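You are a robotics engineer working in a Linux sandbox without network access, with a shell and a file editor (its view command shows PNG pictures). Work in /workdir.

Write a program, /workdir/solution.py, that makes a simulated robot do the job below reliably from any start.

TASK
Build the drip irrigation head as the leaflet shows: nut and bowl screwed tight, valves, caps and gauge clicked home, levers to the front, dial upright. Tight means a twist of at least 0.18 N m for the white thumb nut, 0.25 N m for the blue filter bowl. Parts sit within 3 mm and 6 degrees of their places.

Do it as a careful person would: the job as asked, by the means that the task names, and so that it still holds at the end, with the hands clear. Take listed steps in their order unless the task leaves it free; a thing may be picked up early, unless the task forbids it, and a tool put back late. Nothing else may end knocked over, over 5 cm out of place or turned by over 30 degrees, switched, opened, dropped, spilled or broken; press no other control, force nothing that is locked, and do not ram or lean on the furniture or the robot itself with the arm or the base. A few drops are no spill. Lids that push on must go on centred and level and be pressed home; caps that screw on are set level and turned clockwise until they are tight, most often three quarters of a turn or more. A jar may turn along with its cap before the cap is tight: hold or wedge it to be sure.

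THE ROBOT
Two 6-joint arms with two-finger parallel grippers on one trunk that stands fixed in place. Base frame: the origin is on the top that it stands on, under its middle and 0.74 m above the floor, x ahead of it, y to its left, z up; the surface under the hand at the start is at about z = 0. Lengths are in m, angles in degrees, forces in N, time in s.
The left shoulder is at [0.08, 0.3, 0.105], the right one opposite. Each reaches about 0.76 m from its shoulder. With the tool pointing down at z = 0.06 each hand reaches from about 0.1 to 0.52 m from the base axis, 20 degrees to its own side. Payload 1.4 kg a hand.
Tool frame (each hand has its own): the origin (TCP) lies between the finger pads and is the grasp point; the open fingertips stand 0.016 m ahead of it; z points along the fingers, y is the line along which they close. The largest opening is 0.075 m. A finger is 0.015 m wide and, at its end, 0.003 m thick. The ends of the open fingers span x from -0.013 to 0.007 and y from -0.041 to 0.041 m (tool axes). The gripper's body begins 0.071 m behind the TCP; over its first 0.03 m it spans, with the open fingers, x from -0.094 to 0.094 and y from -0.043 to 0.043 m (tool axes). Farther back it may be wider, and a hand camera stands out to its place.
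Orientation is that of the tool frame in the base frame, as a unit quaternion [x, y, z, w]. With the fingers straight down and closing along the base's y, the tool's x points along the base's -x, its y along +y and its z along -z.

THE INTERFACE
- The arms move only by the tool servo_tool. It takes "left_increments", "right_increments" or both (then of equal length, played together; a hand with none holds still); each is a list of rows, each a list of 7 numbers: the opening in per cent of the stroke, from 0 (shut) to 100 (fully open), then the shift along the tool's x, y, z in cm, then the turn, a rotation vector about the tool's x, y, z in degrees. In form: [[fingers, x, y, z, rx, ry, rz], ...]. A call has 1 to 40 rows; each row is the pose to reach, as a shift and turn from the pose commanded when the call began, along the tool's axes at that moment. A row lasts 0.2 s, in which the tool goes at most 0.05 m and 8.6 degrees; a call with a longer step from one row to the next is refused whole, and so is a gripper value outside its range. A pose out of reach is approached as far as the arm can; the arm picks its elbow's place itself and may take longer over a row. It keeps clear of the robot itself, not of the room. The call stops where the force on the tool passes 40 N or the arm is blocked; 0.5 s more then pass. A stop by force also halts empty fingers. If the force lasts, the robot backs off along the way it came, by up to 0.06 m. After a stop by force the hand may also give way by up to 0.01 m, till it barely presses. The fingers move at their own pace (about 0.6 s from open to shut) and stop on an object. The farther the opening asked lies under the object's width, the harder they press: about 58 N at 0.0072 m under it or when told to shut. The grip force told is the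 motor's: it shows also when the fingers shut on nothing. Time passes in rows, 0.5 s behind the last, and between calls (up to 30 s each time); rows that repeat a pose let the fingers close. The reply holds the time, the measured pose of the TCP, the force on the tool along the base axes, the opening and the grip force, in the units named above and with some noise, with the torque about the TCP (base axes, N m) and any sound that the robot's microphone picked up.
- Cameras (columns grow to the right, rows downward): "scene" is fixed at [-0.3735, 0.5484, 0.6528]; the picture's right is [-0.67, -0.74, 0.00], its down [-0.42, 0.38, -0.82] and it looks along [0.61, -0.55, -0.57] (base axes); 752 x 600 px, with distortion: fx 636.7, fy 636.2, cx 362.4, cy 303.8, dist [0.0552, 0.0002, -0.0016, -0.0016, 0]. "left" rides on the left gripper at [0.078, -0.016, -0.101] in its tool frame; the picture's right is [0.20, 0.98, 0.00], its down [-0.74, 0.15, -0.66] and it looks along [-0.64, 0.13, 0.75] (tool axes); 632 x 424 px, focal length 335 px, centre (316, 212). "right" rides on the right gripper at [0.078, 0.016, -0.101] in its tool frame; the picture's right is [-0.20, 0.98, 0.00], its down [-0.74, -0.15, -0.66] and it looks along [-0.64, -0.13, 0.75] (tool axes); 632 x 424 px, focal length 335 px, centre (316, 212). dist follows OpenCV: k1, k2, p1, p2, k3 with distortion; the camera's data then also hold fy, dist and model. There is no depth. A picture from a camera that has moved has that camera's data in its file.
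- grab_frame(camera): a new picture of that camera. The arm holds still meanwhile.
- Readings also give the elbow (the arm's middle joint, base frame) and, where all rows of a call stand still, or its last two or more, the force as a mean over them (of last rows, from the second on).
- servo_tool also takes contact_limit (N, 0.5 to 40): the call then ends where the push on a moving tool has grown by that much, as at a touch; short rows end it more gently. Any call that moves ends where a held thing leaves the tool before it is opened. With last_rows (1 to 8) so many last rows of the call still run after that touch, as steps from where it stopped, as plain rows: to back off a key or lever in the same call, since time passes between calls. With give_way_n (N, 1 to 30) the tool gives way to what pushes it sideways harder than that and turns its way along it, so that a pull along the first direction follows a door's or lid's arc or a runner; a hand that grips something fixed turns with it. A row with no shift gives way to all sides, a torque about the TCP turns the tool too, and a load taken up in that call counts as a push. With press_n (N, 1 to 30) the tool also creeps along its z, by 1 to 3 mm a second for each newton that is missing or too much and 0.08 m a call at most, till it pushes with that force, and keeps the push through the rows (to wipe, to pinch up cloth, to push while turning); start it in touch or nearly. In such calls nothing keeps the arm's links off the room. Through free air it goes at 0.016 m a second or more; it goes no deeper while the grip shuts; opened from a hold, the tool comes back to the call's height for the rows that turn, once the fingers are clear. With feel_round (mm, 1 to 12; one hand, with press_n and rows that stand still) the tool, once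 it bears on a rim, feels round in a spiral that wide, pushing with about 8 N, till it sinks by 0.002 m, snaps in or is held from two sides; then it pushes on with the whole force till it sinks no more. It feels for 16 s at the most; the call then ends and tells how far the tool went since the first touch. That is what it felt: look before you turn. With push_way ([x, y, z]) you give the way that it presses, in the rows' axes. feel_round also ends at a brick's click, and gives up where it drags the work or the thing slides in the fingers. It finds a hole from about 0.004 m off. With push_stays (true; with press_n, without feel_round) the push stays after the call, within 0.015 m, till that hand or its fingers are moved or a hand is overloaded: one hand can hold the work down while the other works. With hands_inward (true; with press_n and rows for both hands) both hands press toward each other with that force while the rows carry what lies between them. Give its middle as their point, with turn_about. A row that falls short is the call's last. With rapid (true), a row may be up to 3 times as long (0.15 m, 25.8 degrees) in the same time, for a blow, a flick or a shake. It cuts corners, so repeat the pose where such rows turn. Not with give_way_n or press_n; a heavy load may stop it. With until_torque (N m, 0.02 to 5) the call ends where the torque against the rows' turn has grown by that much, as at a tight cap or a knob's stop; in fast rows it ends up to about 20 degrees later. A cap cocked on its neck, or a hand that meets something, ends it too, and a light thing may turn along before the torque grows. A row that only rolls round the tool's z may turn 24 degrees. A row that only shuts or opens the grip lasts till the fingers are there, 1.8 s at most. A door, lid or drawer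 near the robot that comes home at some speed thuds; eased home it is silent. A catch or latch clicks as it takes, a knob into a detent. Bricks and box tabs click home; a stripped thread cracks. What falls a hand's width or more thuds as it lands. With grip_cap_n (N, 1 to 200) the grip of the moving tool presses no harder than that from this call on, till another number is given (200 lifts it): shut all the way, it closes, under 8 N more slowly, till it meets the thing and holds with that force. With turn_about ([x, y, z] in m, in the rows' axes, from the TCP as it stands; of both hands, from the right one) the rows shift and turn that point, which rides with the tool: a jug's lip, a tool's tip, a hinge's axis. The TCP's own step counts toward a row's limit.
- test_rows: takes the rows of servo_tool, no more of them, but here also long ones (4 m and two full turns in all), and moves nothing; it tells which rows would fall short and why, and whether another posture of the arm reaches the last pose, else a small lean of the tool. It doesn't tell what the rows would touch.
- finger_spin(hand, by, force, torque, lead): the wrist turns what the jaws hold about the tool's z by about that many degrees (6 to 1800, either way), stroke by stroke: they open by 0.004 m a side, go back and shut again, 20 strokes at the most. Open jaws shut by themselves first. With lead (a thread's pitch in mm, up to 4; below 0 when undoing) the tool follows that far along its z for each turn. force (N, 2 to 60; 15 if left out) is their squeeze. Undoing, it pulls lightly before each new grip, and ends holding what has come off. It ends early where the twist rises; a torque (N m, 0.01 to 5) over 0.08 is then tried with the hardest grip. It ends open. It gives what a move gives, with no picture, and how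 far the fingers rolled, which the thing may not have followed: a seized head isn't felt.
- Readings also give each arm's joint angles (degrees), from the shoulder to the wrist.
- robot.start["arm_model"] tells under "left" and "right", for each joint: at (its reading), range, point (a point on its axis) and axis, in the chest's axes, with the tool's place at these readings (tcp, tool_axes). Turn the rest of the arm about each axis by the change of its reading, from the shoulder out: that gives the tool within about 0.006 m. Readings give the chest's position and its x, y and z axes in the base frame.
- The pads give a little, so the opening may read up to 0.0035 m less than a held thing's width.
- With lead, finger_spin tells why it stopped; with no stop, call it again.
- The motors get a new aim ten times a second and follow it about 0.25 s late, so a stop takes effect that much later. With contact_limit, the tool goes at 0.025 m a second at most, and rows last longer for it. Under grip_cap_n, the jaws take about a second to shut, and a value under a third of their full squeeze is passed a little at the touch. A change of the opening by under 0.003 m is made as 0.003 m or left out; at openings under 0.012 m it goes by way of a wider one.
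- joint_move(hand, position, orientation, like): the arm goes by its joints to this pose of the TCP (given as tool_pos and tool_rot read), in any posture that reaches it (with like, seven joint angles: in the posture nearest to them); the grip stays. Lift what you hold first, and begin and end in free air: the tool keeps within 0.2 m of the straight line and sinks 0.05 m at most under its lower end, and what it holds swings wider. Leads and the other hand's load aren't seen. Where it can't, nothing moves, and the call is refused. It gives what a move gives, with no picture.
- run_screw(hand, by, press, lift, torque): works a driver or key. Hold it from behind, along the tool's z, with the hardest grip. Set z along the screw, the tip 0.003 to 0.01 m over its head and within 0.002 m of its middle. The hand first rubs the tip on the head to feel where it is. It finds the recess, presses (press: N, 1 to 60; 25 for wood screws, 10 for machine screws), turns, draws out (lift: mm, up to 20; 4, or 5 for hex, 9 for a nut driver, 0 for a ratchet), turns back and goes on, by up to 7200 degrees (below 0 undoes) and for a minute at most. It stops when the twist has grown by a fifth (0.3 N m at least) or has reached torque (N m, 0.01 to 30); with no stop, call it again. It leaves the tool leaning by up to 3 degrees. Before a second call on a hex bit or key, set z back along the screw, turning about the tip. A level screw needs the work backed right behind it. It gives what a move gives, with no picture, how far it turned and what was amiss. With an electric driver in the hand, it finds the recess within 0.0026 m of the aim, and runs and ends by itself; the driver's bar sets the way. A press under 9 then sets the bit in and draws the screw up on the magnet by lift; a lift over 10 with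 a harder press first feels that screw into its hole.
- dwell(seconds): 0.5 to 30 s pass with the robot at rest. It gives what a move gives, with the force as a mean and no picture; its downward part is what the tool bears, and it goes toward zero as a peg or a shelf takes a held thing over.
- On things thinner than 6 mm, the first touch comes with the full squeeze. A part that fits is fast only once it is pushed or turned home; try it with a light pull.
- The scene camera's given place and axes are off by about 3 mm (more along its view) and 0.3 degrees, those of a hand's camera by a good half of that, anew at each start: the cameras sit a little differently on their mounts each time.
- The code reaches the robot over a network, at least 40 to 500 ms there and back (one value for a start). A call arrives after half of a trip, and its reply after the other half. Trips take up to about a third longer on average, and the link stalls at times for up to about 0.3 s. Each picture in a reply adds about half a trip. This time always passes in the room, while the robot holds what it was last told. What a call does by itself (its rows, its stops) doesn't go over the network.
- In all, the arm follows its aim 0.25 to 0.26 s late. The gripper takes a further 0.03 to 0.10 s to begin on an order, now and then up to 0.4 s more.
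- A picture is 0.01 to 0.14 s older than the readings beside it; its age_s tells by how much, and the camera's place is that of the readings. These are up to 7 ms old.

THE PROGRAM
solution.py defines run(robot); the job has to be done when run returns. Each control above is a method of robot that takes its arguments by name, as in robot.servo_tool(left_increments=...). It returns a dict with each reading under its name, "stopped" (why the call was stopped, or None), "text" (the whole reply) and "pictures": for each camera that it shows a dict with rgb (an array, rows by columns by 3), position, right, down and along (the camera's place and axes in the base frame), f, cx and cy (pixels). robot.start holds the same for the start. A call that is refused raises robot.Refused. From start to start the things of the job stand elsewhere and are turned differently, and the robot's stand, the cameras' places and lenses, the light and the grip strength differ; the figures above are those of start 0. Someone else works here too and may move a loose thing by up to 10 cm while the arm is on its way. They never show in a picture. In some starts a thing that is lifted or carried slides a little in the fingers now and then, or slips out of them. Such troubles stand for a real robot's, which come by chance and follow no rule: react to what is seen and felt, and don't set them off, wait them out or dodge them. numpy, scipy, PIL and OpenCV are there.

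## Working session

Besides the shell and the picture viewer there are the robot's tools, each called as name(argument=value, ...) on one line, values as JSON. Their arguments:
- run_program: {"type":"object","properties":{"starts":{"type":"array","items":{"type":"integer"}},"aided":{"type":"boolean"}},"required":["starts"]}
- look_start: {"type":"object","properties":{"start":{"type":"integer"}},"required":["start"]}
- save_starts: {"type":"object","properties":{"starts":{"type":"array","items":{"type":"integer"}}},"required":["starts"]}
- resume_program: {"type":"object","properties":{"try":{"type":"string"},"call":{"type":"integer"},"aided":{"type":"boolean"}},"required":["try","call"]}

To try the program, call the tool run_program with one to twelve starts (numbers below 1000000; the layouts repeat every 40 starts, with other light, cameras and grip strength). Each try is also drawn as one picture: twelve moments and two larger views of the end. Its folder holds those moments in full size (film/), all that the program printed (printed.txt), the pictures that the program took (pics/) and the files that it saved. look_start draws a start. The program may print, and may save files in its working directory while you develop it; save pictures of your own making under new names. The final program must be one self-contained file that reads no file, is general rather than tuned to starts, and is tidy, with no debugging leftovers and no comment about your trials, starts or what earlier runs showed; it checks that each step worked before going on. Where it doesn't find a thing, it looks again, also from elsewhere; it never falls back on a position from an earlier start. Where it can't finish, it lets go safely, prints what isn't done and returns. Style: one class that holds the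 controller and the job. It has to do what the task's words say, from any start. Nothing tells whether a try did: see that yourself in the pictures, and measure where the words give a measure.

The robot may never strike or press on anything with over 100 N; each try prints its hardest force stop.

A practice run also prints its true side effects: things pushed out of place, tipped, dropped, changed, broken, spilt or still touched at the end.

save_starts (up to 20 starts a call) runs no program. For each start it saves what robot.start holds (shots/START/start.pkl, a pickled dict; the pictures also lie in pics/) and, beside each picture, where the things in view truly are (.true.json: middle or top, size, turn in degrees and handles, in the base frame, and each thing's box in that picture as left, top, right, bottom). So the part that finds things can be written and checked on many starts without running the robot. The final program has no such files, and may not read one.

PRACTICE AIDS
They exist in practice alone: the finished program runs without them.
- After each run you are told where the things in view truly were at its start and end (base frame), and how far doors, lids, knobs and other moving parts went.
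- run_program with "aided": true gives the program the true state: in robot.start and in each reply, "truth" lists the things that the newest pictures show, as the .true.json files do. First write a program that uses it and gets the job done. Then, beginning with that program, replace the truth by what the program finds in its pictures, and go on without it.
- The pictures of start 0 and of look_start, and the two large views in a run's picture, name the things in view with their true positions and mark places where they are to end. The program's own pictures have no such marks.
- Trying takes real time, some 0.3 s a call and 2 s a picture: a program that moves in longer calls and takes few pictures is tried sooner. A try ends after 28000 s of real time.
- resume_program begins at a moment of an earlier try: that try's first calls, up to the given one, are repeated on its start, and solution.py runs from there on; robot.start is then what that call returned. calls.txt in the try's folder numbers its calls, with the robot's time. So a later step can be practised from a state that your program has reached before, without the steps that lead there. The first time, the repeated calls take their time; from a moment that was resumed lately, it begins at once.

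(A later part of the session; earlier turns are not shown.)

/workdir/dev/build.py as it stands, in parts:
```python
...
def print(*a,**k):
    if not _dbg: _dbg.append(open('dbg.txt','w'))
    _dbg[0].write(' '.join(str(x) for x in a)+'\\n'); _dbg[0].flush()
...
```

```bash
cd /workdir && sed -n 290,585p src/40_job.py
```

```text
        path = self.line_to(arm, self.tool_of(arm, q - run_up), point)[:-1] + [q - run_up, q - 0.5 * run_up, q]
        if self.follow(arm, path, 0.5, hold=2)["stopped"]:
            raise Trouble("the %s hand ran into something" % arm.name)
        self.trim(arm, point, place, within)

    def sink(self, arm, point, place, then=(), touching=True):
        """Lowers the tool's point to the place with the elbow still, and goes on through the postures then."""
        now = apply(self.tool_of(arm), point)
        path = [self.with_elbow_still(arm, arm.q, point, now + share * (place - now)) for share in (0.5, 1)]
        return self.follow(arm, path + list(then), 0.25, 2, touching)

    def trim(self, arm, point, place, within):
        """Moves the tool's point sideways over the place, by the two joints that run smoothly enough for that."""
        for _ in range(4):
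            now = apply(self.tool_of(arm), point)
            self.robot.note("miss", miss=place - now)  # dev
            if length((place - now)[:2]) < within:
                return
            step = np.zeros(6)
            step[[0, 3]] = np.linalg.lstsq(jacobian(arm.base, arm.q, now)[:2, [0, 3]], (place - now)[:2], rcond=None)[0]
            step = np.clip(step, -1.2 * DEG, 1.2 * DEG)
            turned = (np.abs(step) > 0.06 * DEG) & (np.sign(step) != arm.way)
            arm.way = np.where(turned, np.sign(step), arm.way)
            lead = np.where(turned, 0.8 * np.where(step > 0, arm.lags[1], arm.lags[0]), arm.aim - arm.q)
            self.drive(arm, [arm.q + step + lead], hold=2)
        self.robot.note("miss", miss=place - apply(self.tool_of(arm), point))  # dev

    def press(self, arm, rest, point, force):
        """Leads the joints beyond the aim rest by as much as pushes the tool's point down with that force."""
        lead = jacobian(arm.base, arm.q, apply(self.tool_of(arm), point))[:3].T @ (-force * Z) / STIFFNESS
        return self.drive(arm, [rest + lead], 0.25, hold=2)

    def relax(self, arm, hold=1):
        """Takes all push off the tool."""
        self.drive(arm, [arm.q], hold=hold)
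        arm.way = np.zeros(6)

    def leaning(self, arm, tool, point):
        """Joint readings that bring the point where that pose has it, with the tool leaning if it has to."""
        pivot = apply(tool, point)
        axis = np.cross(unit((pivot - arm.base) * [1, 1, 0]), Z)
        q = self.angles_for(arm, np.array([motion(pivot, np.r_[0, 0, 0, lean * DEG * axis]) @ tool
                                           for lean in range(0, 40, 2)]))
        return q[np.argmax(np.minimum(room_in_joints(q * [0, 1, 1, 1, 0, 0]), 1.5 * DEG))]

    def guard_room_at(self, arm, tools):
        return guard_room(arm, self.other(arm), self.angles_for(arm, tools), arm.opening)

    def lifted(self, arm, tool, shift):
        """The tool's pose after that shift, and as far aside as the robot's guard asks for and the bench allows."""
        aside = np.vstack([0 * Z] + [far * length(shift) * heading(SPINS[::2]) for far in (0.15, 0.3, 0.5, 0.75)])
        tools = shifted(tool, shift + aside)
        if self.guard_room_at(arm, tools[:1])[0] > GUARD_ROOM:
            return tools[0]
        rooms = self.rooms(arm, self.angles_for(arm, tools), self.obstacles(arm, parked=True), arm.opening)
        free = rooms[:, :-1].min(1)
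        merits = np.minimum(rooms[:, -1], GUARD_ROOM) + 2 * np.minimum(free, min(free[0], 0.005)) - 0.2 * length(aside)
        return tools[merits.argmax()]

    def drawn_back(self, arm, tool):
        """The tool's pose a hand's width up and back, from where its camera sees the place that it was at."""
        return self.lifted(arm, tool, 0.02 * Z + 0.038 * unit(Z - tool[:3, 2]))

    def set_fingers(self, arm, opening, rows=2, **options):
        arm.opening = float(np.clip(opening, 0, STROKE))
        return self.drive(arm, [arm.aim], hold=rows - 1, **options)

    def resume_control(self, arm):
        """Makes the aim of an arm that was stopped known again, if the robot can take its posture by the joints."""
        if not arm.astray:
            return
        goal = np.clip(arm.q, LOWEST, HIGHEST)
        tool = forward(arm.base, goal)[0]
        with suppress(Trouble):
            self.order("joint_move", hand=arm.name, position=tool[:3, 3].tolist(),
                       orientation=Rotation.from_matrix(tool[:3, :3]).as_quat().tolist())
            arm.aim, arm.way, arm.astray = goal, np.zeros(6), False

    # ------------------------------------------------------------ looking

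    def aim_view(self, arm, view, camera):
        view.pose = camera
        view.screens = hand_screens(camera @ inverse(nudged(arm.mount, arm.errors[30:])), arm.gap)

    def look(self, arm):
        """A picture by the hand's camera, whose place is found from the fixtures that it shows."""
        reply = self.robot.grab_frame(camera=arm.name)
        self.truth = reply.get("truth")  # dev
        view = make_view(reply["pictures"][arm.name])
        arm.q = backward(arm.base, view.pose @ inverse(arm.mount))
        guess = self.tool_of(arm) @ nudged(arm.mount, arm.errors[30:])
        pivot = guess[:3, 3] + 0.15 * guess[:3, 2]
        slopes = camera_model(arm, arm.q, arm.play, pivot)[1]
        doubt = 2 * (slopes @ arm.doubt @ slopes.T + UNEXPLAINED)
        self.aim_view(arm, view, guess)
        shape = placed(self.fixed_solids(), pose(-pivot))
        other = self.other(arm)
        view.robot = joined(self.frame(), self.arm_solids(arm, arm.q)[:1], self.arm_solids(other, other.q))
        others = joined(self.loose_solids(), view.robot, self.leaflet)
        if arm.load is not None:
            others = joined(others, placed(arm.load.kind.shape, self.tool_of(arm) @ arm.load.grasp))
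        reach = 2.5 * view.f * (np.sqrt(np.trace(doubt[3:, 3:])) + np.sqrt(np.trace(doubt[:3, :3])) / 0.25) / 2
        reach = int(np.clip(reach, 6, 66))
        fits = []
        for roll in (0, -3.5, 3.5) if reach > 30 else (0,):
            start = pose(pivot, turn(roll * DEG * guess[:3, 2]))
            fit = fit_model(view, shape, start, doubt, others, reach, (10, 6, 4, 2.5, 2) if reach > 12 else (4, 2.5, 2))
            fits.append((fit, start))
        fit, start = max(fits, key=lambda pair: pair[0].score)
        view.anchored = fit.score > 0.42 and fit.count > 60 and fit.surprise < 6
        if view.anchored:
            pull = -(fit.information + np.linalg.inv(doubt)) @ fit.drift
            arm.sightings.append((arm.q, arm.play, pivot, pose(pivot) @ inverse(start) @ guess, fit.information, pull))
            calibrate(arm)
            self.aim_view(arm, view, self.tool_of(arm) @ nudged(arm.mount, arm.errors[30:]))
        if not view.anchored or fit.surprise > 3.5: print("    look", arm.name, "score %.2f n %d reach %d surprise %.1f" % (fit.score, fit.count, reach, fit.surprise), "moved", (twist_between(pose(pivot), view.pose @ inverse(guess) @ pose(pivot)) / np.r_[[MM] * 3, [DEG] * 3]).round(1))  # dev
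        self.robot.note("look", robot=view.robot, leaflet=self.leaflet, arm=arm.name, camera=view.pose, q=arm.q, play=arm.play, gap=arm.gap, bench=self.bench, tool=self.tool_of(arm), score=fit.score, anchored=view.anchored, sighting=arm.sightings[-1] if view.anchored else None, load=None if arm.load is None else (arm.load.kind.name, arm.load.grasp), parts=[(p.kind.name, p.pose, p.fitted) for p in self.parts])  # dev
        return view

    def surroundings(self, view, but=None):
        """All that the view may show beside that part."""
        return joined(self.fixed_solids(), self.loose_solids(but), view.robot, self.leaflet)

    def viewpoints(self, arm, points):
        """Postures high over the bench, and which of the points the camera sees well from each."""
        q = self.random.uniform(np.array([-115, -35, 45, 35, -35, -110]) * DEG,
                                np.array([115, 45, 125, 86, 35, 110]) * DEG, (12000, 6))
        tools = forward(arm.base, q)[0]
        cameras = tools @ arm.mount
        keep = (tools[:, 2, 3] > 0.2) & (cameras[:, 2, 3] < 0.42) & (cameras[:, 2, 2] < -0.45)
        keep &= (arm.side * tools[:, 1, 3] > -0.05) & (np.abs(tools[:, 1, 3] - self.bench[1, 3]) < 0.7)
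        q, cameras = q[keep], cameras[keep]
        keep = self.rooms(arm, q, self.obstacles(arm, parked=True), STROKE).min(1) > 0.03
        q, cameras = q[keep], cameras[keep]
        local = apply(inverse(cameras), points)
        view = arm.first_view
        seen = sample(view.window, project(view, apply(view.pose, local))) > 0
        return q, seen & (length(local) < 0.48) & (cameras[:, None, 2, 3] > 0.58 * length(local))

    def visit(self, arm, q):
        """Looks from that posture, with open fingers and the other arm out of the way."""
        self.take_over(arm)
        self.travel(arm, q, STROKE)
        return self.look(arm)

    def look_at(self, arm, point):
        """Looks at the point from close by and aslant."""
        ways = about(2, SPINS)[:, None] @ about(1, np.array([180, 170, 160]) * DEG)
        q = self.angles_for(arm, (pose(point, ways) @ pose([0.04, 0, -0.12])).reshape(-1, 4, 4))
        cramped = (room_in_joints(q) < 3 * DEG) | (self.rooms(arm, q, self.obstacles(arm), STROKE).min(1) < 0.008)
        return self.visit(arm, q[np.argmin(length(q - arm.q) + 9 * cramped + self.random.uniform(0, 0.5, len(q)))])

    def take_over(self, arm):
        """Leaves the bench to this arm."""
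        self.busy, other = arm, self.other(arm)
        if np.abs(other.q - parked_posture(other)).max() > 5 * DEG:
            self.travel(other, parked_posture(other))

    # ------------------------------------------------------------ getting its bearings

    def scene_view(self, reply):
        view = make_view(reply["pictures"]["scene"])
        view.robot = joined(self.frame(), *[self.arm_solids(arm, arm.q) for arm in self.arms])
        return view

    def find_bench(self):
        """Finds the manifold, with the rack and the ring's stand, and the leaflet in the scene camera's pictures."""
        views = [self.scene_view(self.robot.start)]
        for arm in self.arms:
            self.follow(arm, [raised(arm.q, 15 * DEG)])
        seeds = [pose([0.26, y, 0]) for y in np.arange(-0.35, 0.36, 0.14)]
        doubt = spread([0.01, 0.01, 0.002], [0.3 * DEG, 0.3 * DEG, 2 * DEG])
        for swing in (55, 5, 95, 30):
            for arm in self.arms:
                self.travel(arm, parked_posture(arm, swing * DEG))
            views.append(self.scene_view(self.robot.grab_frame(camera="scene")))
            fits = [search_bench(view, FIXTURES, seeds, (0.12, 0.08), view.robot, doubt) for view in views[-2:]]
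            fit = max(fits, key=lambda fit: fit.score * min(fit.count, 300))
            bench = pose(fit.pose[:3, 3] * [1, 1, 0], about(2, turn_vector(fit.pose[:3, :3])[2]))
            place, sure = find_leaflet(views, [hidden_by(view, view.robot) for view in views], fit.pose)
            print("bench %.2f %d leaflet %.2f" % (fit.score, fit.count, sure), place[:2, 3], turn_vector(place[:3, :3])[2] / DEG)  # dev
            if fit.score > 0.5 and fit.count > 150:
                self.bench, self.leaflet = bench, placed(LEAFLET, bench @ inverse(fit.pose) @ place)
                if sure > 0.15:
                    break
        if self.bench is None:
            raise Trouble("the manifold was not found")
        self.robot.note("bench", bench=self.bench, leaflet=bench @ inverse(fit.pose) @ place, sure=sure)  # dev

    def find_errors(self, arm):
        """Looks at the fixtures from postures that lie far apart, which shows the arm's errors."""
        self.take_over(arm)
        marks = apply(self.bench, np.vstack([lattice([0], np.arange(-0.2, 0.31, 0.04), [0.03]), RACK_HOLES]))
        q, seen = self.viewpoints(arm, marks)
        apart = np.full(len(q), 1.3)
        for attempt in range(12):
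            if len(arm.sightings) == 4:
                return
            if attempt in (4, 8) and len(arm.sightings) < 2:
                arm.errors, arm.doubt, arm.sightings, arm.local = 0 * arm.errors, spread(ERROR_SPREAD), [], None
            best = np.argmax(np.minimum(seen.sum(1), 9) / 9 + 0.5 * apart - 0.1 * length(q - arm.q))
            apart = np.minimum(apart, length(q - q[best]))
            self.visit(arm, q[best])
        if len(arm.sightings) < 2:
            raise Trouble("the %s hand's camera does not make out the manifold" % arm.name)

    # ------------------------------------------------------------ finding the parts

    def search(self, found, near=None, looks=24):
        """Looks over the bench from ever new places, at first near the point given, until found() holds."""
        if found():
            return True
        spans = [np.arange(low, high, 0.025) for low, high in BENCH_TOP.T]
        points = apply(self.bench, lattice(*spans, [0.015]))
        points = points[distance_to(joined(self.leaflet, self.frame()), points) > 0.01]
        middle, span = (self.bench[:3, 3], 0.45) if near is None else (near, 0.12)
        worth = np.exp(-(length(points - middle) / span) ** 2) + 0.01
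        options = [(arm, *self.viewpoints(arm, points)) for arm in self.arms]
        for _ in range(looks):
            merits = [seen @ worth / (3 + length(q - arm.q) + 2 * (arm is not self.busy)) for arm, q, seen in options]
            side = int(merits[1].max(initial=0) > merits[0].max(initial=0))
            (arm, q, seen), best = options[side], merits[side].argmax()
            view = self.visit(arm, q[best])
            self.take_stock(view)
            worth[seen[best]] *= np.where(in_sight(view, points[seen[best]], joined(view.robot, self.fixed_solids())),
                                          0.03, 0.5)
            seen[best] = False
            if found():
                return True
        return False

    def stations(self, kind):
        """Poses off the bare bench at which a part of that kind may stand, and those that such parts were seen at."""
        stands = [*RING_ON_STAND, *RING_ON_NECK] if kind is RING else pose(RACK_HOLES) if kind.racked else []
        return ([self.bench @ stand for stand in stands] + [part.pose for part in self.loose_parts(kind)]
                + [place.pose for place in self.places_used if place.kind is kind])

    def note_part(self, view, part, fit):
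        """Takes over what the fit says of a part; a turn that the view doesn't show stays as it was."""
        same = part.kind is fit.kind and angle_between(part.pose[:3, 2], fit.pose[:3, 2]) < 15 * DEG
        turned = read_turn(view, fit.kind, fit.pose)
        part.turn_known = turned is not None or same and part.turn_known
        part.pose = turned if turned is not None else turned_like(fit.pose, part.pose) if same else fit.pose
        part.kind, part.quality = fit.kind, fit.quality

    def take_stock(self, view, near=None):
        """Brings the list of loose parts up to date with the view, all over or only round the point near."""
        def wanted(point):
            return near is None or length((point - near)[:2]) < 0.11

        def overlap(one, other):
            return distance_to(placed(one.kind.shape, one.pose), apply(other.pose, other.kind.middle[None]))[0] < 0.004

        known, unknown = self.fixed_solids(), joined(view.robot, self.leaflet)
        weigh_colours(view, self.bench, known, unknown)
        others, expected = joined(known, unknown), []
        for part in self.loose_parts():
            shape = placed(part.kind.shape, part.pose)
            outline = silhouette(view, shape, joined(others, self.loose_solids(but=part)))
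            if outline.share > 0.45 and outline.whole > 0.65 and wanted(part.pose[:3, 3]):
                expected.append((part, bare_share(view, outline)))
            elif outline.whole > 0:
                mark_explained(view, shape)
        kinds = [kind for kind in KINDS if any(seat.kind is kind and not seat.done for seat in self.seats)]
        confirmed = []
        for fit in find_parts(view, kinds, self.stations, others, wanted):
            part = next((part for part in self.loose_parts() if overlap(part, fit) or overlap(fit, part)), None)
            if part is None:
                part = SimpleNamespace(kind=None, pose=fit.pose, fitted=False, quality=0.0, turn_known=False)
                self.parts.append(part)
            if fit.quality * (1 if part.kind is fit.kind else 0.75) > part.quality:
                self.note_part(view, part, fit)
            confirmed.append(part)
        for part, bare in expected:
            if any(part is other for other in confirmed):
                continue
            fit = judge(view, part.kind, part.pose, joined(others, self.loose_solids(but=part)))
            if fit.score > 0.55 and fit.cover > 0.1:
                if fit.quality > part.quality:
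                    self.note_part(view, part, fit)
            elif length(part.pose[:3, 3] - view.pose[:3, 3]) < 0.55:
                part.quality *= 0.6
                if bare > 0.6 or part.quality < 0.3:
                    self.forget(part)

    def knows(self, part):
        return any(part is other for other in self.parts)

    def forget(self, part):
        self.parts = [other for other in self.parts if other is not part]
        self.last_seen = part.pose[:3, 3] * [1, 1, 0]

    def all_found(self):
        """Whether a part has been seen well for each seat that is still empty."""
        return all(sum(part.quality > 0.9 for part in self.loose_parts(kind))
                   >= sum(seat.kind is kind and not seat.done for seat in self.seats) for kind in KINDS)
```

```bash
cd /workdir && ls runs | tail -15; grep -n -i "gauge\|Trouble\|pushed\|sunk\|over rim" runs/037_start298/printed.txt | head -70 | cut -c1-220
```

```text
035_start313
035_start314
035_start317
037_start280
037_start281
037_start282
037_start283
037_start284
037_start298
037_start304
037_start305
037_start306
037_start310
037_start313
037_start317
```

```bash
cd /workdir; cat dev/e17.py
```

```text
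def go(robot):
    import time; t0=time.process_time(); w0=time.time()
    A=Assembler(robot); n=start_no(robot)
    rng=np.random.default_rng(int(robot.start['pictures']['left']['rgb'].sum()))
    class Out(Exception): pass
    read,drive,pick=A.read,A.drive,A.pick_up
    S=SimpleNamespace(drops=0,calls=None)
    def capped(reply):
        if reply.get('t',0)>CAP_T: raise Out()
        return read(reply)
    def picking(part,plan):
        S.calls=int(rng.choice([0,0,1,1,1,1,1,2,3,4]))+0 if S.drops>0 else None
        return pick(part,plan)
    def dropping(arm,aims,pace=1.0,hold=1,**options):
        if S.calls is not None and arm.load is not None and not options:
            S.calls-=1
            if S.calls<0:
                S.calls=None; S.drops-=1; aims=list(aims); pts=np.array([arm.aim]+aims)
                cum=np.r_[0,np.cumsum(np.abs(np.diff(pts,axis=0)).max(1))]+1e-9*np.arange(len(pts)); at=rng.uniform(0.1,1)*cum[-1]
                k=int(np.searchsorted(cum,at))-1; mid=pts[k]+(pts[k+1]-pts[k])*(at-cum[k])/(cum[k+1]-cum[k])
                drive(arm,aims[:k]+[mid],pace,0); load,arm.load=arm.load,None
                print('DROP',load.kind.name,'t %.0f'%clock(A),(apply(inverse(A.bench)@A.tool_of(arm)@load.grasp,0*Z)/MM).round(0))
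                A.set_fingers(arm,arm.gap+0.012,rows=2); A.set_fingers(arm,0,rows=4); arm.load=load; aims=aims[k:]
        return drive(arm,aims,pace,hold,**options)
    A.read,A.drive,A.pick_up=capped,dropping,picking
    plain=n in PLAIN_RUN
    try:
        A.prepare(); print('prepared',clock(A),[p.kind.name for p in A.parts])
        todo=[(s,0) for s in A.seats] if plain else list(zip(A.seats[:7],(3,1,1,1,0,2,2))) if n%2==0 else list(zip([A.seats[7]]+A.seats[9:],(2,1,1,1,1,1,1,1,1)))
        for seat,S.drops in todo:
            print('==',seat.kind.name,'t %.0f cpu %.0f wall %.0f'%(clock(A),time.process_time()-t0,time.time()-w0))
            t1=clock(A)+120*S.drops; A.failed,A.places_used,A.last_seen=[],[],None
            def done():
                if not plain and seat.thread and seat.part is not None and A.knows(seat.part) and length((seat.part.pose-seat.pose)[:2,3])<0.004:
                    seat.part.fitted=seat.done=True
                return seat.done or clock(A)-t1>(520 if seat.thread and plain else 300)
            if not A.persist(lambda:A.advance(seat),done,6+S.drops) or not seat.done:
                print('GAVE UP',seat.kind.name); S.calls=None; A.clear_away()
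                if A.busy.load is not None: break
                seat.done=True
                if seat.kind.lever: todo[:]=[x for x in todo if not (x[0].kind is HEAD and abs(x[0].pose[1,3]-seat.pose[1,3])<0.01)]
            robot.save()
        print('== end t %.0f cpu %.0f wall %.0f'%(clock(A),time.process_time()-t0,time.time()-w0))
        A.clear_away()
    except Out: print('OUT OF TIME')
    except Exception:
        import traceback; print('CRASH',traceback.format_exc())
CAP_T=2200
PLAIN_RUN=(18,)
```

```bash
cd /workdir && ls runs/037_start298; grep -n "== gauge" -A75 runs/037_start298/dbg.txt | cut -c1-230
```

```text
calls.txt
dbg.txt
film
film.png
log.pkl
pics
printed.txt
solution.py
125:== gauge t 851 cpu 30 wall 1098
126-  seen gauge q 3.8 turn_known False | T d=[0. 0. 1.] yaw 153 tilt 59 z -23
127-  plan left 7.0 lean 14 change [ 5.32 -1.74  1.93 -1.56 -4.65 -0.45]
128-  at grasp [-0.47  0.39 -1.78 -0.34 -0.2  -0.67] 0.9
129-  load 0.62 1.8 [ 0.    0.61 -0.33  0.26 -0.11 -0.23] slid 0.62 [ 5.15 -0.12 -6.58  0.31  0.43 -0.31] | T d=[ 1.  1. -1.] yaw 169 tilt 0 z 31
130-  to spare [395.21 183.49   8.  ] lean 45
131-  load 0.54 1.7 [ 0.04  0.64 -0.36  0.18 -0.1  -0.15] slid 0.61 [ 5.23 -0.21 -6.79  0.23  0.37 -0.23] | T d=[ 1.  1. -0.] yaw 168 tilt 0 z 24
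132-  over rim 22 [-2.84  0.94 15.35 -0.32  0.05 -0.81]
133-  sunk 0 [-0.6   0.92 11.65  0.41 -0.45 -0.91] 5.3 | T d=[ 1.  1. 13.] yaw 168 tilt 2 z 20
134-  sunk 3 [-1.03  0.95 11.23  0.69 -0.42 -0.97] 9.4 | T d=[ 1.  1. 13.] yaw 168 tilt 2 z 20
135-  sunk 8 [-1.38  0.65 10.39  0.73 -0.29 -1.04] 13.799999999999999 | T d=[ 1.  1. 13.] yaw 168 tilt 2 z 20
136-  load 0.60 1.8 [ 0.13  0.65 -0.38  0.21 -0.11 -0.18] slid 0.62 [ 5.09 -0.12 -6.42  0.27  0.41 -0.27] | T d=[ 1.  1. -0.] yaw 168 tilt 1 z 29
137-  over rim 22 [ 0.1  -0.35 18.77 -0.88 -0.74 -0.67]
138-  sunk 0 [-0.54  0.88 12.05  0.7  -0.65 -0.98] 9.3 | T d=[ 1.  1. 13.] yaw 168 tilt 2 z 20
139-  sunk 3 [-0.92  0.86 11.49  0.94 -0.63 -1.03] 12.5 | T d=[ 1.  1. 13.] yaw 168 tilt 2 z 20
140-  sunk 8 [-1.97 -0.05 10.36  1.09 -0.44 -1.23] 17.2 | T d=[ 1.  1. 13.] yaw 168 tilt 2 z 20
141-  load 0.55 1.7 [ 0.07  0.66 -0.22  0.18  0.04 -0.16] slid 0.61 [ 5.4   0.05 -6.81  0.14  0.57 -0.14] | T d=[ 0.  0. -0.] yaw 168 tilt 1 z 23
142-  over rim 22 [ 1.52 -0.01 13.46 -0.41  0.18 -0.76]
143-  sunk 0 [ 6.78  2.28 12.69  1.04 -1.83 -0.34] 6.199999999999999 | T d=[ 8.  3. 14.] yaw 168 tilt 3 z 20
144-  sunk 3 [ 6.8   2.96 11.88  1.22 -1.91 -0.29] 10.6 | T d=[ 8.  3. 14.] yaw 168 tilt 3 z 20
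145-  sunk 8 [ 5.97  2.2  11.01  1.33 -1.89 -0.38] 14.4 | T d=[ 8.  3. 14.] yaw 168 tilt 4 z 20
146-  load 0.52 1.6 [ 0.32  0.62 -0.45  0.14  0.13 -0.12] slid 0.59 [ 5.09 -0.29 -6.34  0.27  0.5  -0.27] | T d=[ 0.  1. -0.] yaw 168 tilt 1 z 22
147-  over rim 22 [-2.05  1.46 13.94 -0.51 -0.01 -0.71]
148-  sunk 0 [ 2.09  3.25 12.99  1.   -1.5  -0.53] 4.1000000000000005 | T d=[ 3.  4. 14.] yaw 168 tilt 3 z 20
149-  sunk 3 [ 1.93  3.86 12.46  1.57 -1.62 -0.57] 6.2 | T d=[ 3.  4. 14.] yaw 168 tilt 3 z 20
150-  sunk 8 [ 1.35  3.48 11.69  1.53 -1.47 -0.64] 12.100000000000001 | T d=[ 4.  4. 14.] yaw 168 tilt 4 z 20
151-  load 0.53 1.8 [ 0.14  0.67 -0.21  0.23  0.14 -0.21] slid 0.60 [ 5.2  -0.16 -6.43  0.18  0.59 -0.18] | T d=[ 1.  1. -0.] yaw 168 tilt 0 z 23
152-  over rim 22 [-4.    1.05 14.52  0.03  0.84 -0.61]
153-  sunk 0 [ 4.37  1.82 12.93  1.49 -1.52 -0.27] 7.8 | T d=[ 6.  3. 14.] yaw 169 tilt 3 z 20
154-  sunk 3 [ 4.17  2.29 12.52  1.62 -1.5  -0.25] 11.8 | T d=[ 6.  3. 14.] yaw 169 tilt 3 z 20
155-  sunk 8 [ 3.84  2.49 11.49  1.68 -1.4  -0.26] 15.4 | T d=[ 6.  3. 14.] yaw 169 tilt 4 z 20
156-  load 0.52 1.8 [ 0.22  0.65 -0.24  0.25  0.13 -0.22] slid 0.65 [ 6.12 -0.13 -7.43  0.25  0.92 -0.25] | T d=[ 1.  1. -1.] yaw 169 tilt 1 z 22
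157-  over rim 22 [-0.59  2.5  13.85 -0.38 -0.11 -0.58]
158-  sunk 0 [ 5.55  4.92 13.22  1.06 -1.57 -0.24] 5.0 | T d=[ 7.  6. 14.] yaw 169 tilt 3 z 21
159-  sunk 3 [ 5.34  5.64 12.64  1.57 -1.78 -0.32] 9.9 | T d=[ 7.  6. 14.] yaw 169 tilt 4 z 20
160-  sunk 8 [ 4.83  5.27 11.82  1.55 -1.67 -0.33] 13.7 | T d=[ 7.  6. 14.] yaw 169 tilt 4 z 20
161-  load 0.55 1.8 [ 0.24  0.67 -0.2   0.21  0.29 -0.18] slid 0.64 [ 6.48 -0.32 -7.83  0.25  1.11 -0.26] | T d=[ 0.  0. -0.] yaw 169 tilt 1 z 24
162-  over rim 22 [-1.71 -1.17 15.97 -0.59  0.07 -0.49]
163-  sunk 0 [-2.75 -0.41 -0.2   0.17  0.43 -0.51] 3.8 | T d=[-1.  1.  0.] yaw 168 tilt 1 z 8
164-  down [-2.75 -0.41 -0.2   0.17  0.43 -0.51] 4.8 | T d=[-1.  1.  0.] yaw 168 tilt 1 z 8
165-  seen gauge q 3.7 turn_known True | T d=[0. 1. 0.] yaw 168 tilt 0 z 8
166-  plan left 2.8 lean 14 change [ 8.02  1.35  7.64 -1.82 13.84 11.1 ]
167-  at grasp [-0.01 -0.22 -0.56 -0.36 -0.36 -0.08] 0.7999999999999998
168-  load 0.80 2.3 [ 0.11  1.25  0.07 -0.23 -0.05  0.06] slid 0.80 [ 0.12  1.25  0.06 -0.23 -0.05  0.06] | T d=[ 0. -0. -0.] yaw -90 tilt 2 z 70
169-  to final [265.23 278.52  46.  ] lean 15
170-  load 0.77 2.1 [-0.02  1.12  0.19 -0.16 -0.09  0.05] slid 0.77 [-0.04  1.12  0.21 -0.15 -0.1   0.04] | T d=[-0. -1.  1.] yaw -90 tilt 2 z 63
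171-  over rim 58 [-0.35 -0.41 14.81 -0.32 -1.8  -0.81]
172-  sunk 0 [ 0.36  0.07  1.42 -0.04 -0.28 -0.13] 4.0 | T d=[-0.  0.  2.] yaw -90 tilt 0 z 48
173-    ! 1044.3 stopped in row 3 (left hand): the force on the tool passed its limit at 42 N (the readings are from after the stop); the commanded pose is now the measured one snap [ 0.3 -0.8  5.1]
174-  pushed 44 [ 0.3 -0.8  5.1] [264.72 279.42  43.21] | T d=[ 1. -0.  1.] yaw -91 tilt 1 z 44
175-== cap t 1051 cpu 35 wall 1342
176-  seen cap q 3.7 turn_known True | T d=[ 0.  0. -1.] yaw 178 tilt 0 z 0
177-  plan left 2.2 lean 10 change [ 5.61 -2.91  4.24 -0.09 -1.12 -0.37]
178-  at grasp [-0.69  0.81 -0.76 -0.11 -0.36 -0.34] -1.2
179-  load 0.99 2.3 [ 1.04  0.95  0.14 -0.04 -0.25  0.01] slid 0.99 [ 1.16  0.94 -0.04 -0.04 -0.19  0.  ] | T d=[-0.  0. -0.] yaw 148 tilt 1 z 181
180-  to final [265.25 363.52 158.  ] lean 10
181-  load 0.99 2.3 [ 1.01  0.97  0.17 -0.04 -0.22  0.01] slid 0.99 [ 1.11  0.96  0.02 -0.03 -0.2   0.  ] | T d=[ 0. -0. -0.] yaw 148 tilt 3 z 173
182-  over rim 167 [ 0.11 -0.3  16.13  0.95 -3.18 -0.41]
183-  sunk 0 [-0.42 -0.41 -1.55 -0.08  0.2   0.03] 2.0 | T d=[-0. -0. -2.] yaw 149 tilt 1 z 156
184-    ! 1090.2 None snap [ 0.6  1.6 23. ]
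185-  pushed 32 [ 0.6  1.6 23. ] [264.08 363.77 151.5 ] | T d=[ 1. -0.  4.] yaw 149 tilt 0 z 155
186-== red valve t 1097 cpu 36 wall 1417
187-  seen red valve q 2.8 turn_known True | T d=[ 0.  0. -0.] yaw -90 tilt 0 z 8
188-  plan left 2.0 lean 11 change [ 0.78 -4.86  4.74 -4.   -3.58  0.11]
189-  at grasp [-0.06  0.97  0.68 -0.15 -0.05 -0.11] 0.0
190-  load 0.66 4.5 [ 3.22 -0.28 -1.    1.31  1.42 -0.32] slid 0.67 [ 3.21 -0.33 -1.63  1.27  0.87 -0.37] | T d=[ 1.  1. -0.] yaw -90 tilt 2 z 41
191-  load 0.69 4.1 [ 3.11 -0.02 -0.95  0.97  1.32 -0.58] slid 0.69 [ 3.13 -0.06 -1.41  0.96  0.95 -0.59] | T d=[ 1. -0. -1.] yaw -90 tilt 1 z 72
192-  to final [265.22 208.52  46.  ] lean 11
193-  load 0.61 3.6 [ 3.38  0.44 -0.95  0.44  1.59 -0.32] slid 0.61 [ 3.5   0.38 -1.44  0.43  1.33 -0.31] | T d=[ 1. -0. -1.] yaw -91 tilt 3 z 61
194-  over rim 58 [ 0.01 -0.43 16.68 -0.4  -1.76 -0.49]
195-  sunk 0 [-0.52  0.53  7.62 -0.21 -0.57 -0.03] 7.6 | T d=[-0. -0.  8.] yaw -91 tilt 0 z 54
196-    ! 1138.5 None snap [-0.2 -1.  19.9]
197-  pushed 28 [-0.2 -1.  19.9] [264.05 209.98  42.56] | T d=[ 1. -2.  1.] yaw -91 tilt 0 z 44
198-== blue valve t 1146 cpu 39 wall 1504
199-  seen blue valve q 3.0 turn_known True | T d=[ 0.  0. -1.] yaw -90 tilt 0 z 8
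200-  plan left 0.8 lean 1 change [ 2.08  3.11  2.3  -0.12 -2.21  1.21]
```

```bash
cd /workdir && cat > /tmp/pushes.py <<'E'
import glob,re,collections
res=collections.defaultdict(list)
for f in sorted(glob.glob('runs/0[23]*_start*/dbg.txt')):
    cur=None; last=''
    run=f.split('/')[1]
    for l in open(f):
        m=re.match(r'== (.*) t ',l)
        if m: cur=m.group(1).split()[-1]
        m=re.match(r'\s+pushed (\d+)',l)
        if m: res[cur].append((int(m.group(1)),run,'snap' in last,'stopped' in last))
        last=l
for k,v in res.items():
    print(k,sorted(collections.Counter(a for a,_,_,_ in v).items()))
    print('   high/no snap:',[(a,r,s,st) for a,r,s,st in v if a>=40 or not s][-40:])
E
python3 /tmp/pushes.py | cut -c1-1800
```

```text
gauge [(16, 4), (20, 13), (24, 21), (28, 11), (32, 6), (36, 3), (40, 1), (44, 1)]
   high/no snap: [(40, '032_start137', False, True), (36, '032_start137', False, True), (44, '037_start298', True, True)]
cap [(16, 1), (20, 11), (24, 14), (28, 11), (32, 9), (36, 6), (40, 3)]
   high/no snap: [(40, '030_start102', True, False), (40, '033_start169', True, False), (40, '033_start198', True, False)]
valve [(8, 1), (12, 2), (16, 11), (20, 65), (24, 73), (28, 49), (32, 23), (36, 6)]
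   high/no snap: []
head [(12, 3), (16, 10), (20, 60), (24, 73), (28, 41), (32, 14), (36, 3), (40, 1), (44, 4)]
   high/no snap: [(44, '026_start67', False, False), (44, '030_start95', False, False), (44, '030_start95', False, False), (44, '030_start95', False, False), (40, '033_start182', False, True)]
```

```bash
cd /workdir && sed -n 1,289p src/40_job.py
```

```text
# ---------------------------------------------------------------- the controller and the job

class Trouble(Exception):
    """A step that did not work."""


class Assembler:
    """Drives both arms, keeps a picture of the bench and works through the leaflet."""

    def __init__(self, robot):
        self.robot = robot
        self.random = np.random.default_rng(1)
        self.arms = [self.make_arm("left", 1), self.make_arm("right", -1)]
        self.bench = None
        self.leaflet = joined()
        self.seats = []
        self.parts = []
        self.grasps = {kind.name: grasps_of(kind) for kind in KINDS}
        self.busy = self.arms[0]
        self.last_seen = None
        self.trying = None
        self.failed = []
        self.places_used = []
        self.snaps = 0
        self.read(robot.start)
        for arm in self.arms:
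            arm.aim, arm.home = arm.q.copy(), arm.q.copy()

    # ------------------------------------------------------------ readings and the arms' true places

    def make_arm(self, name, side):
        start = self.robot.start
        shoulder = np.array(start["arm_model"][name]["point"])
        base = np.array(start["chest position"]) + np.r_[shoulder[0, :2], shoulder[1, 2]]
        tool = pose(start[name + "_tool_pos"], Rotation.from_quat(start[name + "_tool_rot"]).as_matrix())
        view = make_view(start["pictures"][name])
        view.screens = hand_screens(tool, STROKE)
        view.window = cv2.erode(np.uint8(~hidden_by(view, joined())), np.ones((41, 41)), borderValue=0)
        return SimpleNamespace(
            name=name, side=side, base=base, mount=inverse(tool) @ view.pose, first_view=view,
            errors=np.zeros(len(ERROR_SPREAD)), doubt=spread(ERROR_SPREAD), sightings=[], local=None,
            q=None, aim=None, home=None, lags=np.outer([-1, 1], FRICTION), way=np.zeros(6), play=np.zeros(6),
            astray=False, gap=STROKE, opening=STROKE, load=None)

    def read(self, reply):
        """Takes in the readings; the tool's pose refines the coarser joint angles."""
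        weights = np.r_[[1 / (0.1 * MM)] * 3, [1 / (0.06 * DEG)] * 3]
        for arm in self.arms:
            angles = np.delete(reply[arm.name + "_joint angles"], 2) - np.array([0, 0, 0, 0, 90, 0])
            q = angles * DEG * [-arm.side, 1, 1, 1, -arm.side, -arm.side]
            tool = pose(reply[arm.name + "_tool_pos"], Rotation.from_quat(reply[arm.name + "_tool_rot"]).as_matrix())
            slopes = weights[:, None] * jacobian(arm.base, q)
            miss = weights * twist_between(forward(arm.base, q)[0], tool)
            q = q + np.linalg.solve(slopes.T @ slopes + np.eye(6) / (0.035 * DEG) ** 2, slopes.T @ miss)
            if arm.q is not None:
                arm.play = np.clip(arm.play + (q - arm.q) / BACKLASH, -1, 1)
            arm.q, arm.gap = q, reply[arm.name + "_finger_gap"]
            arm.force = np.array(reply[arm.name + "_ft_force"])  # dev
            arm.push, arm.twist = reply[arm.name + "_ft_force"][2], reply[arm.name + "_wrist_torque"][2]
        self.snaps += "snap" in str(reply.get("heard"))
        self.truth = reply.get("truth")  # dev
        return reply

    def versus(self, kind, p):  # dev
        return versus(self, kind, p)  # dev
  # dev
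    @staticmethod
    def correction(arm, q):
        """The change of frame from the plain model to the truth, with what the last picture has added."""
        stand = motion(arm.base, arm.errors[24:30])
        if arm.local is None:
            return stand
        away = length((np.reshape(q, (-1, 6))[0] - arm.local.q) * [1.5, 1.5, 1.5, 1, 1, 1])
        return motion(arm.local.pivot, arm.local.twist * np.exp(-(away / 0.9) ** 2)) @ stand

    def tool_of(self, arm, q=None):
        """Where the tool truly is, now or at those joint readings."""
        q = arm.q if q is None else q
        return self.correction(arm, q) @ forward(arm.base, true_angles(arm.errors, q, arm.play))[0]

    def angles_for(self, arm, tools):
        """The joint readings at which the tool truly is at those poses."""
        q = backward(arm.base, tools)
        for _ in range(2):
            plain = backward(arm.base, inverse(self.correction(arm, q)) @ tools)
            q = plain - (true_angles(arm.errors, q, arm.play) - q)
        return q

    # ------------------------------------------------------------ room to move

    def other(self, arm):
        return self.arms[arm is self.arms[0]]

    def frame(self):
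        """The robot's mast and the feet of its arms. They stand as far off as the hands are in their first posture."""
        shift = np.mean([self.tool_of(arm, arm.home) - forward(arm.base, arm.home)[0] for arm in self.arms], 0)[:3, 3]
        feet = [placed(ARM_FOOT, pose(arm.base * [1, 1, 0])) for arm in self.arms]
        return placed(joined(MAST, *feet), pose(shift * [1, 1, 0]))

    @staticmethod
    def arm_solids(arm, q):
        """The arm's links and then its hand."""
        stand = motion(arm.base, arm.errors[24:30])
        tool, points, _ = forward(arm.base, true_angles(arm.errors, q, arm.play))
        links = [beam(points[k] - 0.04 * unit(points[k + 1] - points[k]),
                      points[k + 1] + 0.04 * unit(points[k + 1] - points[k]), radius)
                 for k, radius in ((1, 52), (2, 60), (3, 62))]
        return placed(joined(*links, placed(HAND, tool)), stand)

    def fixed_solids(self):
        fitted = [placed(part.kind.shape, part.pose) for part in self.parts if part.fitted]
        return joined(placed(FIXTURES, self.bench), *fitted)

    def loose_parts(self, kind=None):
        return [part for part in self.parts if not part.fitted and (kind is None or part.kind is kind)]

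    def loose_solids(self, but=None):
        return joined(*[placed(part.kind.shape, part.pose) for part in self.loose_parts() if part is not but])

    def obstacles(self, arm, but=None, parked=False):
        """All that the arm has to keep clear of, with the other arm where it is or as it is when parked."""
        other = self.other(arm)
        things = joined() if self.bench is None else joined(self.fixed_solids(), self.loose_solids(but), self.leaflet)
        return joined(things, self.frame(), self.arm_solids(other, parked_posture(other) if parked else other.q))

    def rooms(self, arm, q, solids, gap, load=None, floor=0.0):
        """Distance from each ball of the arm, in each of the postures, to the solids, the bench and itself.

        The last column holds the room that the robot's own guard leaves.
        """
        q = np.reshape(q, (-1, 6))
        tools, points, _ = forward(arm.base, true_angles(arm.errors, q, arm.play))
        stand = motion(arm.base, arm.errors[24:30])
        hand = hand_balls(gap, arm.side) if load is None else np.vstack([hand_balls(gap, arm.side), load])
        links, link_radii = link_balls(apply(stand, points))
        centres = np.concatenate([apply(stand @ tools, hand[:, :3]), links], 1)
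        room = distance_to(solids, centres.reshape(-1, 3)).reshape(centres.shape[:2])
        room = np.minimum(room, centres[..., 2] - floor)
        upper = apply(stand, points[:, 1]), apply(stand, points[:, 2])
        room[:, :len(hand)] = np.minimum(room[:, :len(hand)], distance_to_line(*upper, centres[:, :len(hand)]) - 0.03)
        return np.c_[room - np.r_[hand[:, 3], link_radii], guard_room(arm, self.other(arm), q, gap)]

    def route(self, arm, goal):
        """Postures that lead to the goal through free air, if possible high over all that stands on the bench."""
        solids = self.obstacles(arm)
        load = None if arm.load is None else load_balls(arm.load.kind, arm.load.grasp)
        gap = max(arm.gap, arm.opening)
        ends = np.array([arm.q, goal])
        end_room = self.rooms(arm, ends, solids, gap, load, 0.03).min(1)
        end_points = forward(arm.base, ends)[0][:, :3, 3]

        def shortfall(path):
            corners = np.array([arm.q] + path)
            steps = np.concatenate([np.linspace(a, b, 2 + int(np.abs(b - a).max() / (2.5 * DEG)))
                                    for a, b in zip(corners, corners[1:])])
            points = forward(arm.base, steps)[0][:, :3, 3]
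            away = points[:, None] - end_points
            wanted = np.minimum((end_room - 0.002 + 0.2 * length(away)).min(1), 0.025)
            height = np.minimum((end_points[:, 2] - 0.015 + length(away[..., :2])).min(1), 0.17)
            return max((wanted - self.rooms(arm, steps, solids, gap, load, 0.03).min(1)).max(),
                       0.02 * (height - points[:, 2]).max())

        paths = [[goal]] + [[raised(arm.q, a * DEG), raised(goal, b * DEG), goal] for a, b in
                            ((8, 8), (18, 18), (8, 25), (25, 8), (30, 30), (45, 45))]
        for _ in range(40):
            vias = [raised(q, self.random.uniform(0, 45) * DEG) + self.random.normal(0, 15 * DEG, 6) for q in ends]
            paths.append([*np.clip(vias, *EASY_RANGE), goal])
        least = np.inf, None
        for path in paths:
            missing = shortfall(path)
            if missing <= 0:
                return path
            least = min(least, (missing, path), key=lambda pair: pair[0])
        if least[0] > 0.01:
            raise Trouble("there is no free way for the %s arm" % arm.name)
        return least[1]

    # ------------------------------------------------------------ moving

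    def order(self, control, **arguments):
        try:
            return self.read(getattr(self.robot, control)(**arguments))
        except self.robot.Refused as refusal:
            raise Trouble("the robot refused a move (%s)" % refusal) from refusal

    def drive(self, arm, aims, pace=1.0, hold=1, **options):
        """Plays joint aims as rows of the tool, and returns the last reply."""
        steps, last = [], arm.aim
        for aim in np.clip(aims, LOWEST - 0.8 * DEG, HIGHEST + 0.8 * DEG):
            tools = forward(arm.base, np.linspace(last, aim, 9))[0]
            twists = twist_between(tools[:-1], tools[1:])
            rows = 8 * max(length(twists[:, :3]).max() / 0.044, length(twists[:, 3:]).max() / (8 * DEG))
            steps += list(np.linspace(last, aim, 2 + int(rows / pace))[1:])
            last = aim
        steps += [last] * hold
        for first in range(0, len(steps), 40):
            chunk = np.array(steps[first:first + 40])
            moves = inverse(forward(arm.base, arm.aim)[0]) @ forward(arm.base, chunk)[0]
            rows = np.c_[np.full(len(chunk), 100 * arm.opening / STROKE), moves[:, :3, 3] * 100,
                         turn_vector(moves[:, :3, :3]) / DEG]
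            reply = self.order("servo_tool", **{arm.name + "_increments": rows.tolist()}, **options)
            arm.aim = chunk[-1]
            self.robot.note("aim", arm=arm.name, aim=arm.aim, q=arm.q, way=arm.way)  # dev
            if reply["stopped"] or reply.get("heard"): print("    !", reply["t"], reply["stopped"], reply.get("heard"), arm.force)  # dev
            short = "out of reach" in reply["text"]
            if reply["stopped"] or short:
                arm.aim, arm.way, arm.astray = arm.q.copy(), np.zeros(6), True
            if arm.load is not None and arm.gap < min(0.4 * arm.load.gap, 0.006):
                name, arm.load, self.last_seen = arm.load.kind.name, None, self.tool_of(arm)[:3, 3] * [1, 1, 0]
                raise Trouble("the %s slipped out of the fingers" % name)
            if reply["stopped"]:
                break
            if short:
                self.failed += [self.trying] * 2 * (self.trying is not None)
                self.resume_control(arm)
                raise Trouble("the %s arm fell short" % arm.name)
        return reply

    def follow(self, arm, path, pace=1.0, hold=1, touching=False, **options):
        """Goes through the postures, leading each joint by as much as its friction holds it back.

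        A lead changes in a row of its own, except where the robot takes the way of a turn from the rows.
        """
        aims, start, last, lead, turned_at = [], arm.q, arm.q, arm.aim - arm.q, arm.q
        for q in path:
            moving = np.abs(q - last) > 0.03 * DEG
            way = np.where(moving, np.sign(q - last), arm.way)
            turned_at = np.where(way != arm.way, last, turned_at)
            new_lead = np.where(moving, np.where(way > 0, arm.lags[1], arm.lags[0]), lead)
            if np.abs(q - last).max() < 15 * DEG and np.abs(new_lead - lead).max() > 0.4 * DEG and not options:
                aims.append(last + new_lead)
            aims.append(q + new_lead)
            last, lead, arm.way = q, new_lead, way
        reply = self.drive(arm, aims, pace, hold, **options)
        moved = (arm.q - turned_at) * arm.way
        arm.play = np.where(moved > 2 * BACKLASH, arm.way, arm.play)
        if not touching and not reply["stopped"]:
            lag = np.clip((arm.aim - arm.q) * arm.way, 0.2 * FRICTION, 2.6 * FRICTION) * arm.way
            running = moved > np.where(turned_at == start, 0.25, 3) * DEG
            for row, sign in enumerate((-1, 1)):
                learnt = (arm.way == sign) & (running | (np.abs(lag) > np.abs(arm.lags[row])))
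                arm.lags[row] = np.where(learnt, lag, arm.lags[row])
        return reply

    def travel(self, arm, goal, opening=None):
        """Goes to that posture through free air. Fingers that are to open wider are first drawn clear."""
        if opening is not None:
            gaps = np.arange(opening, arm.gap, -0.004)
            if any(self.rooms(arm, arm.q, self.obstacles(arm), gap).min() < 0.004 for gap in gaps):
                self.draw_back(arm)
            arm.opening = opening
        self.resume_control(arm)
        reply = self.follow(arm, self.route(arm, goal), hold=2)
        if reply["stopped"] or np.abs(arm.q - goal).max() > 8 * DEG:
            raise Trouble("the %s arm was held up on its way" % arm.name)
        self.resume_control(arm)

    def line_to(self, arm, goal, point, start=None):
        """Postures that take the tool's point straight to where the goal has it."""
        start = (self.tool_of(arm) if start is None else start) @ pose(point)
        twist = twist_between(start, goal @ pose(point))
        count = 1 + int(max(length(twist[:3]) / 0.012, length(twist[3:]) / (4 * DEG)))
        return [self.leaning(arm, nudged(start, twist * (k + 1) / count) @ pose(-point), point) for k in range(count)]

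    def glide(self, arm, goal, point=PADS, pace=0.35, touching=False):
        reply = self.follow(arm, self.line_to(arm, goal, point), pace, 2, touching)
        if reply["stopped"] and not touching:
            raise Trouble("the %s hand ran into something" % arm.name)

    def with_elbow_still(self, arm, q, point, place):
        """The posture near q that has the tool's point at that place.

        A joint at rest sticks and then jumps. With the elbow still, these jumps don't throw the tool aside.
        """
        q = q.copy()
        for _ in range(3):
            now = apply(self.tool_of(arm, q), point)
            q[[0, 1, 3]] += np.linalg.solve(jacobian(arm.base, q, now)[:3, [0, 1, 3]], place - now)
        return q

    def approach(self, arm, goal, point, height, within):
        """Brings the tool's point that high over its place at the goal, all joints taking a short run-up."""
        place = apply(goal, point) + height * Z
        q = self.with_elbow_still(arm, self.angles_for(arm, goal), point, place)
        before = self.angles_for(arm, shifted(self.tool_of(arm, q), 0.008 * Z))
        run_up = np.where(q >= before, 1, -1) * np.maximum(np.abs(q - before), RUN_UP)
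        run_up[[0, 4, 5]] = np.where(np.abs(q - before) < RUN_UP / 2, RUN_UP, run_up)[[0, 4, 5]]
```

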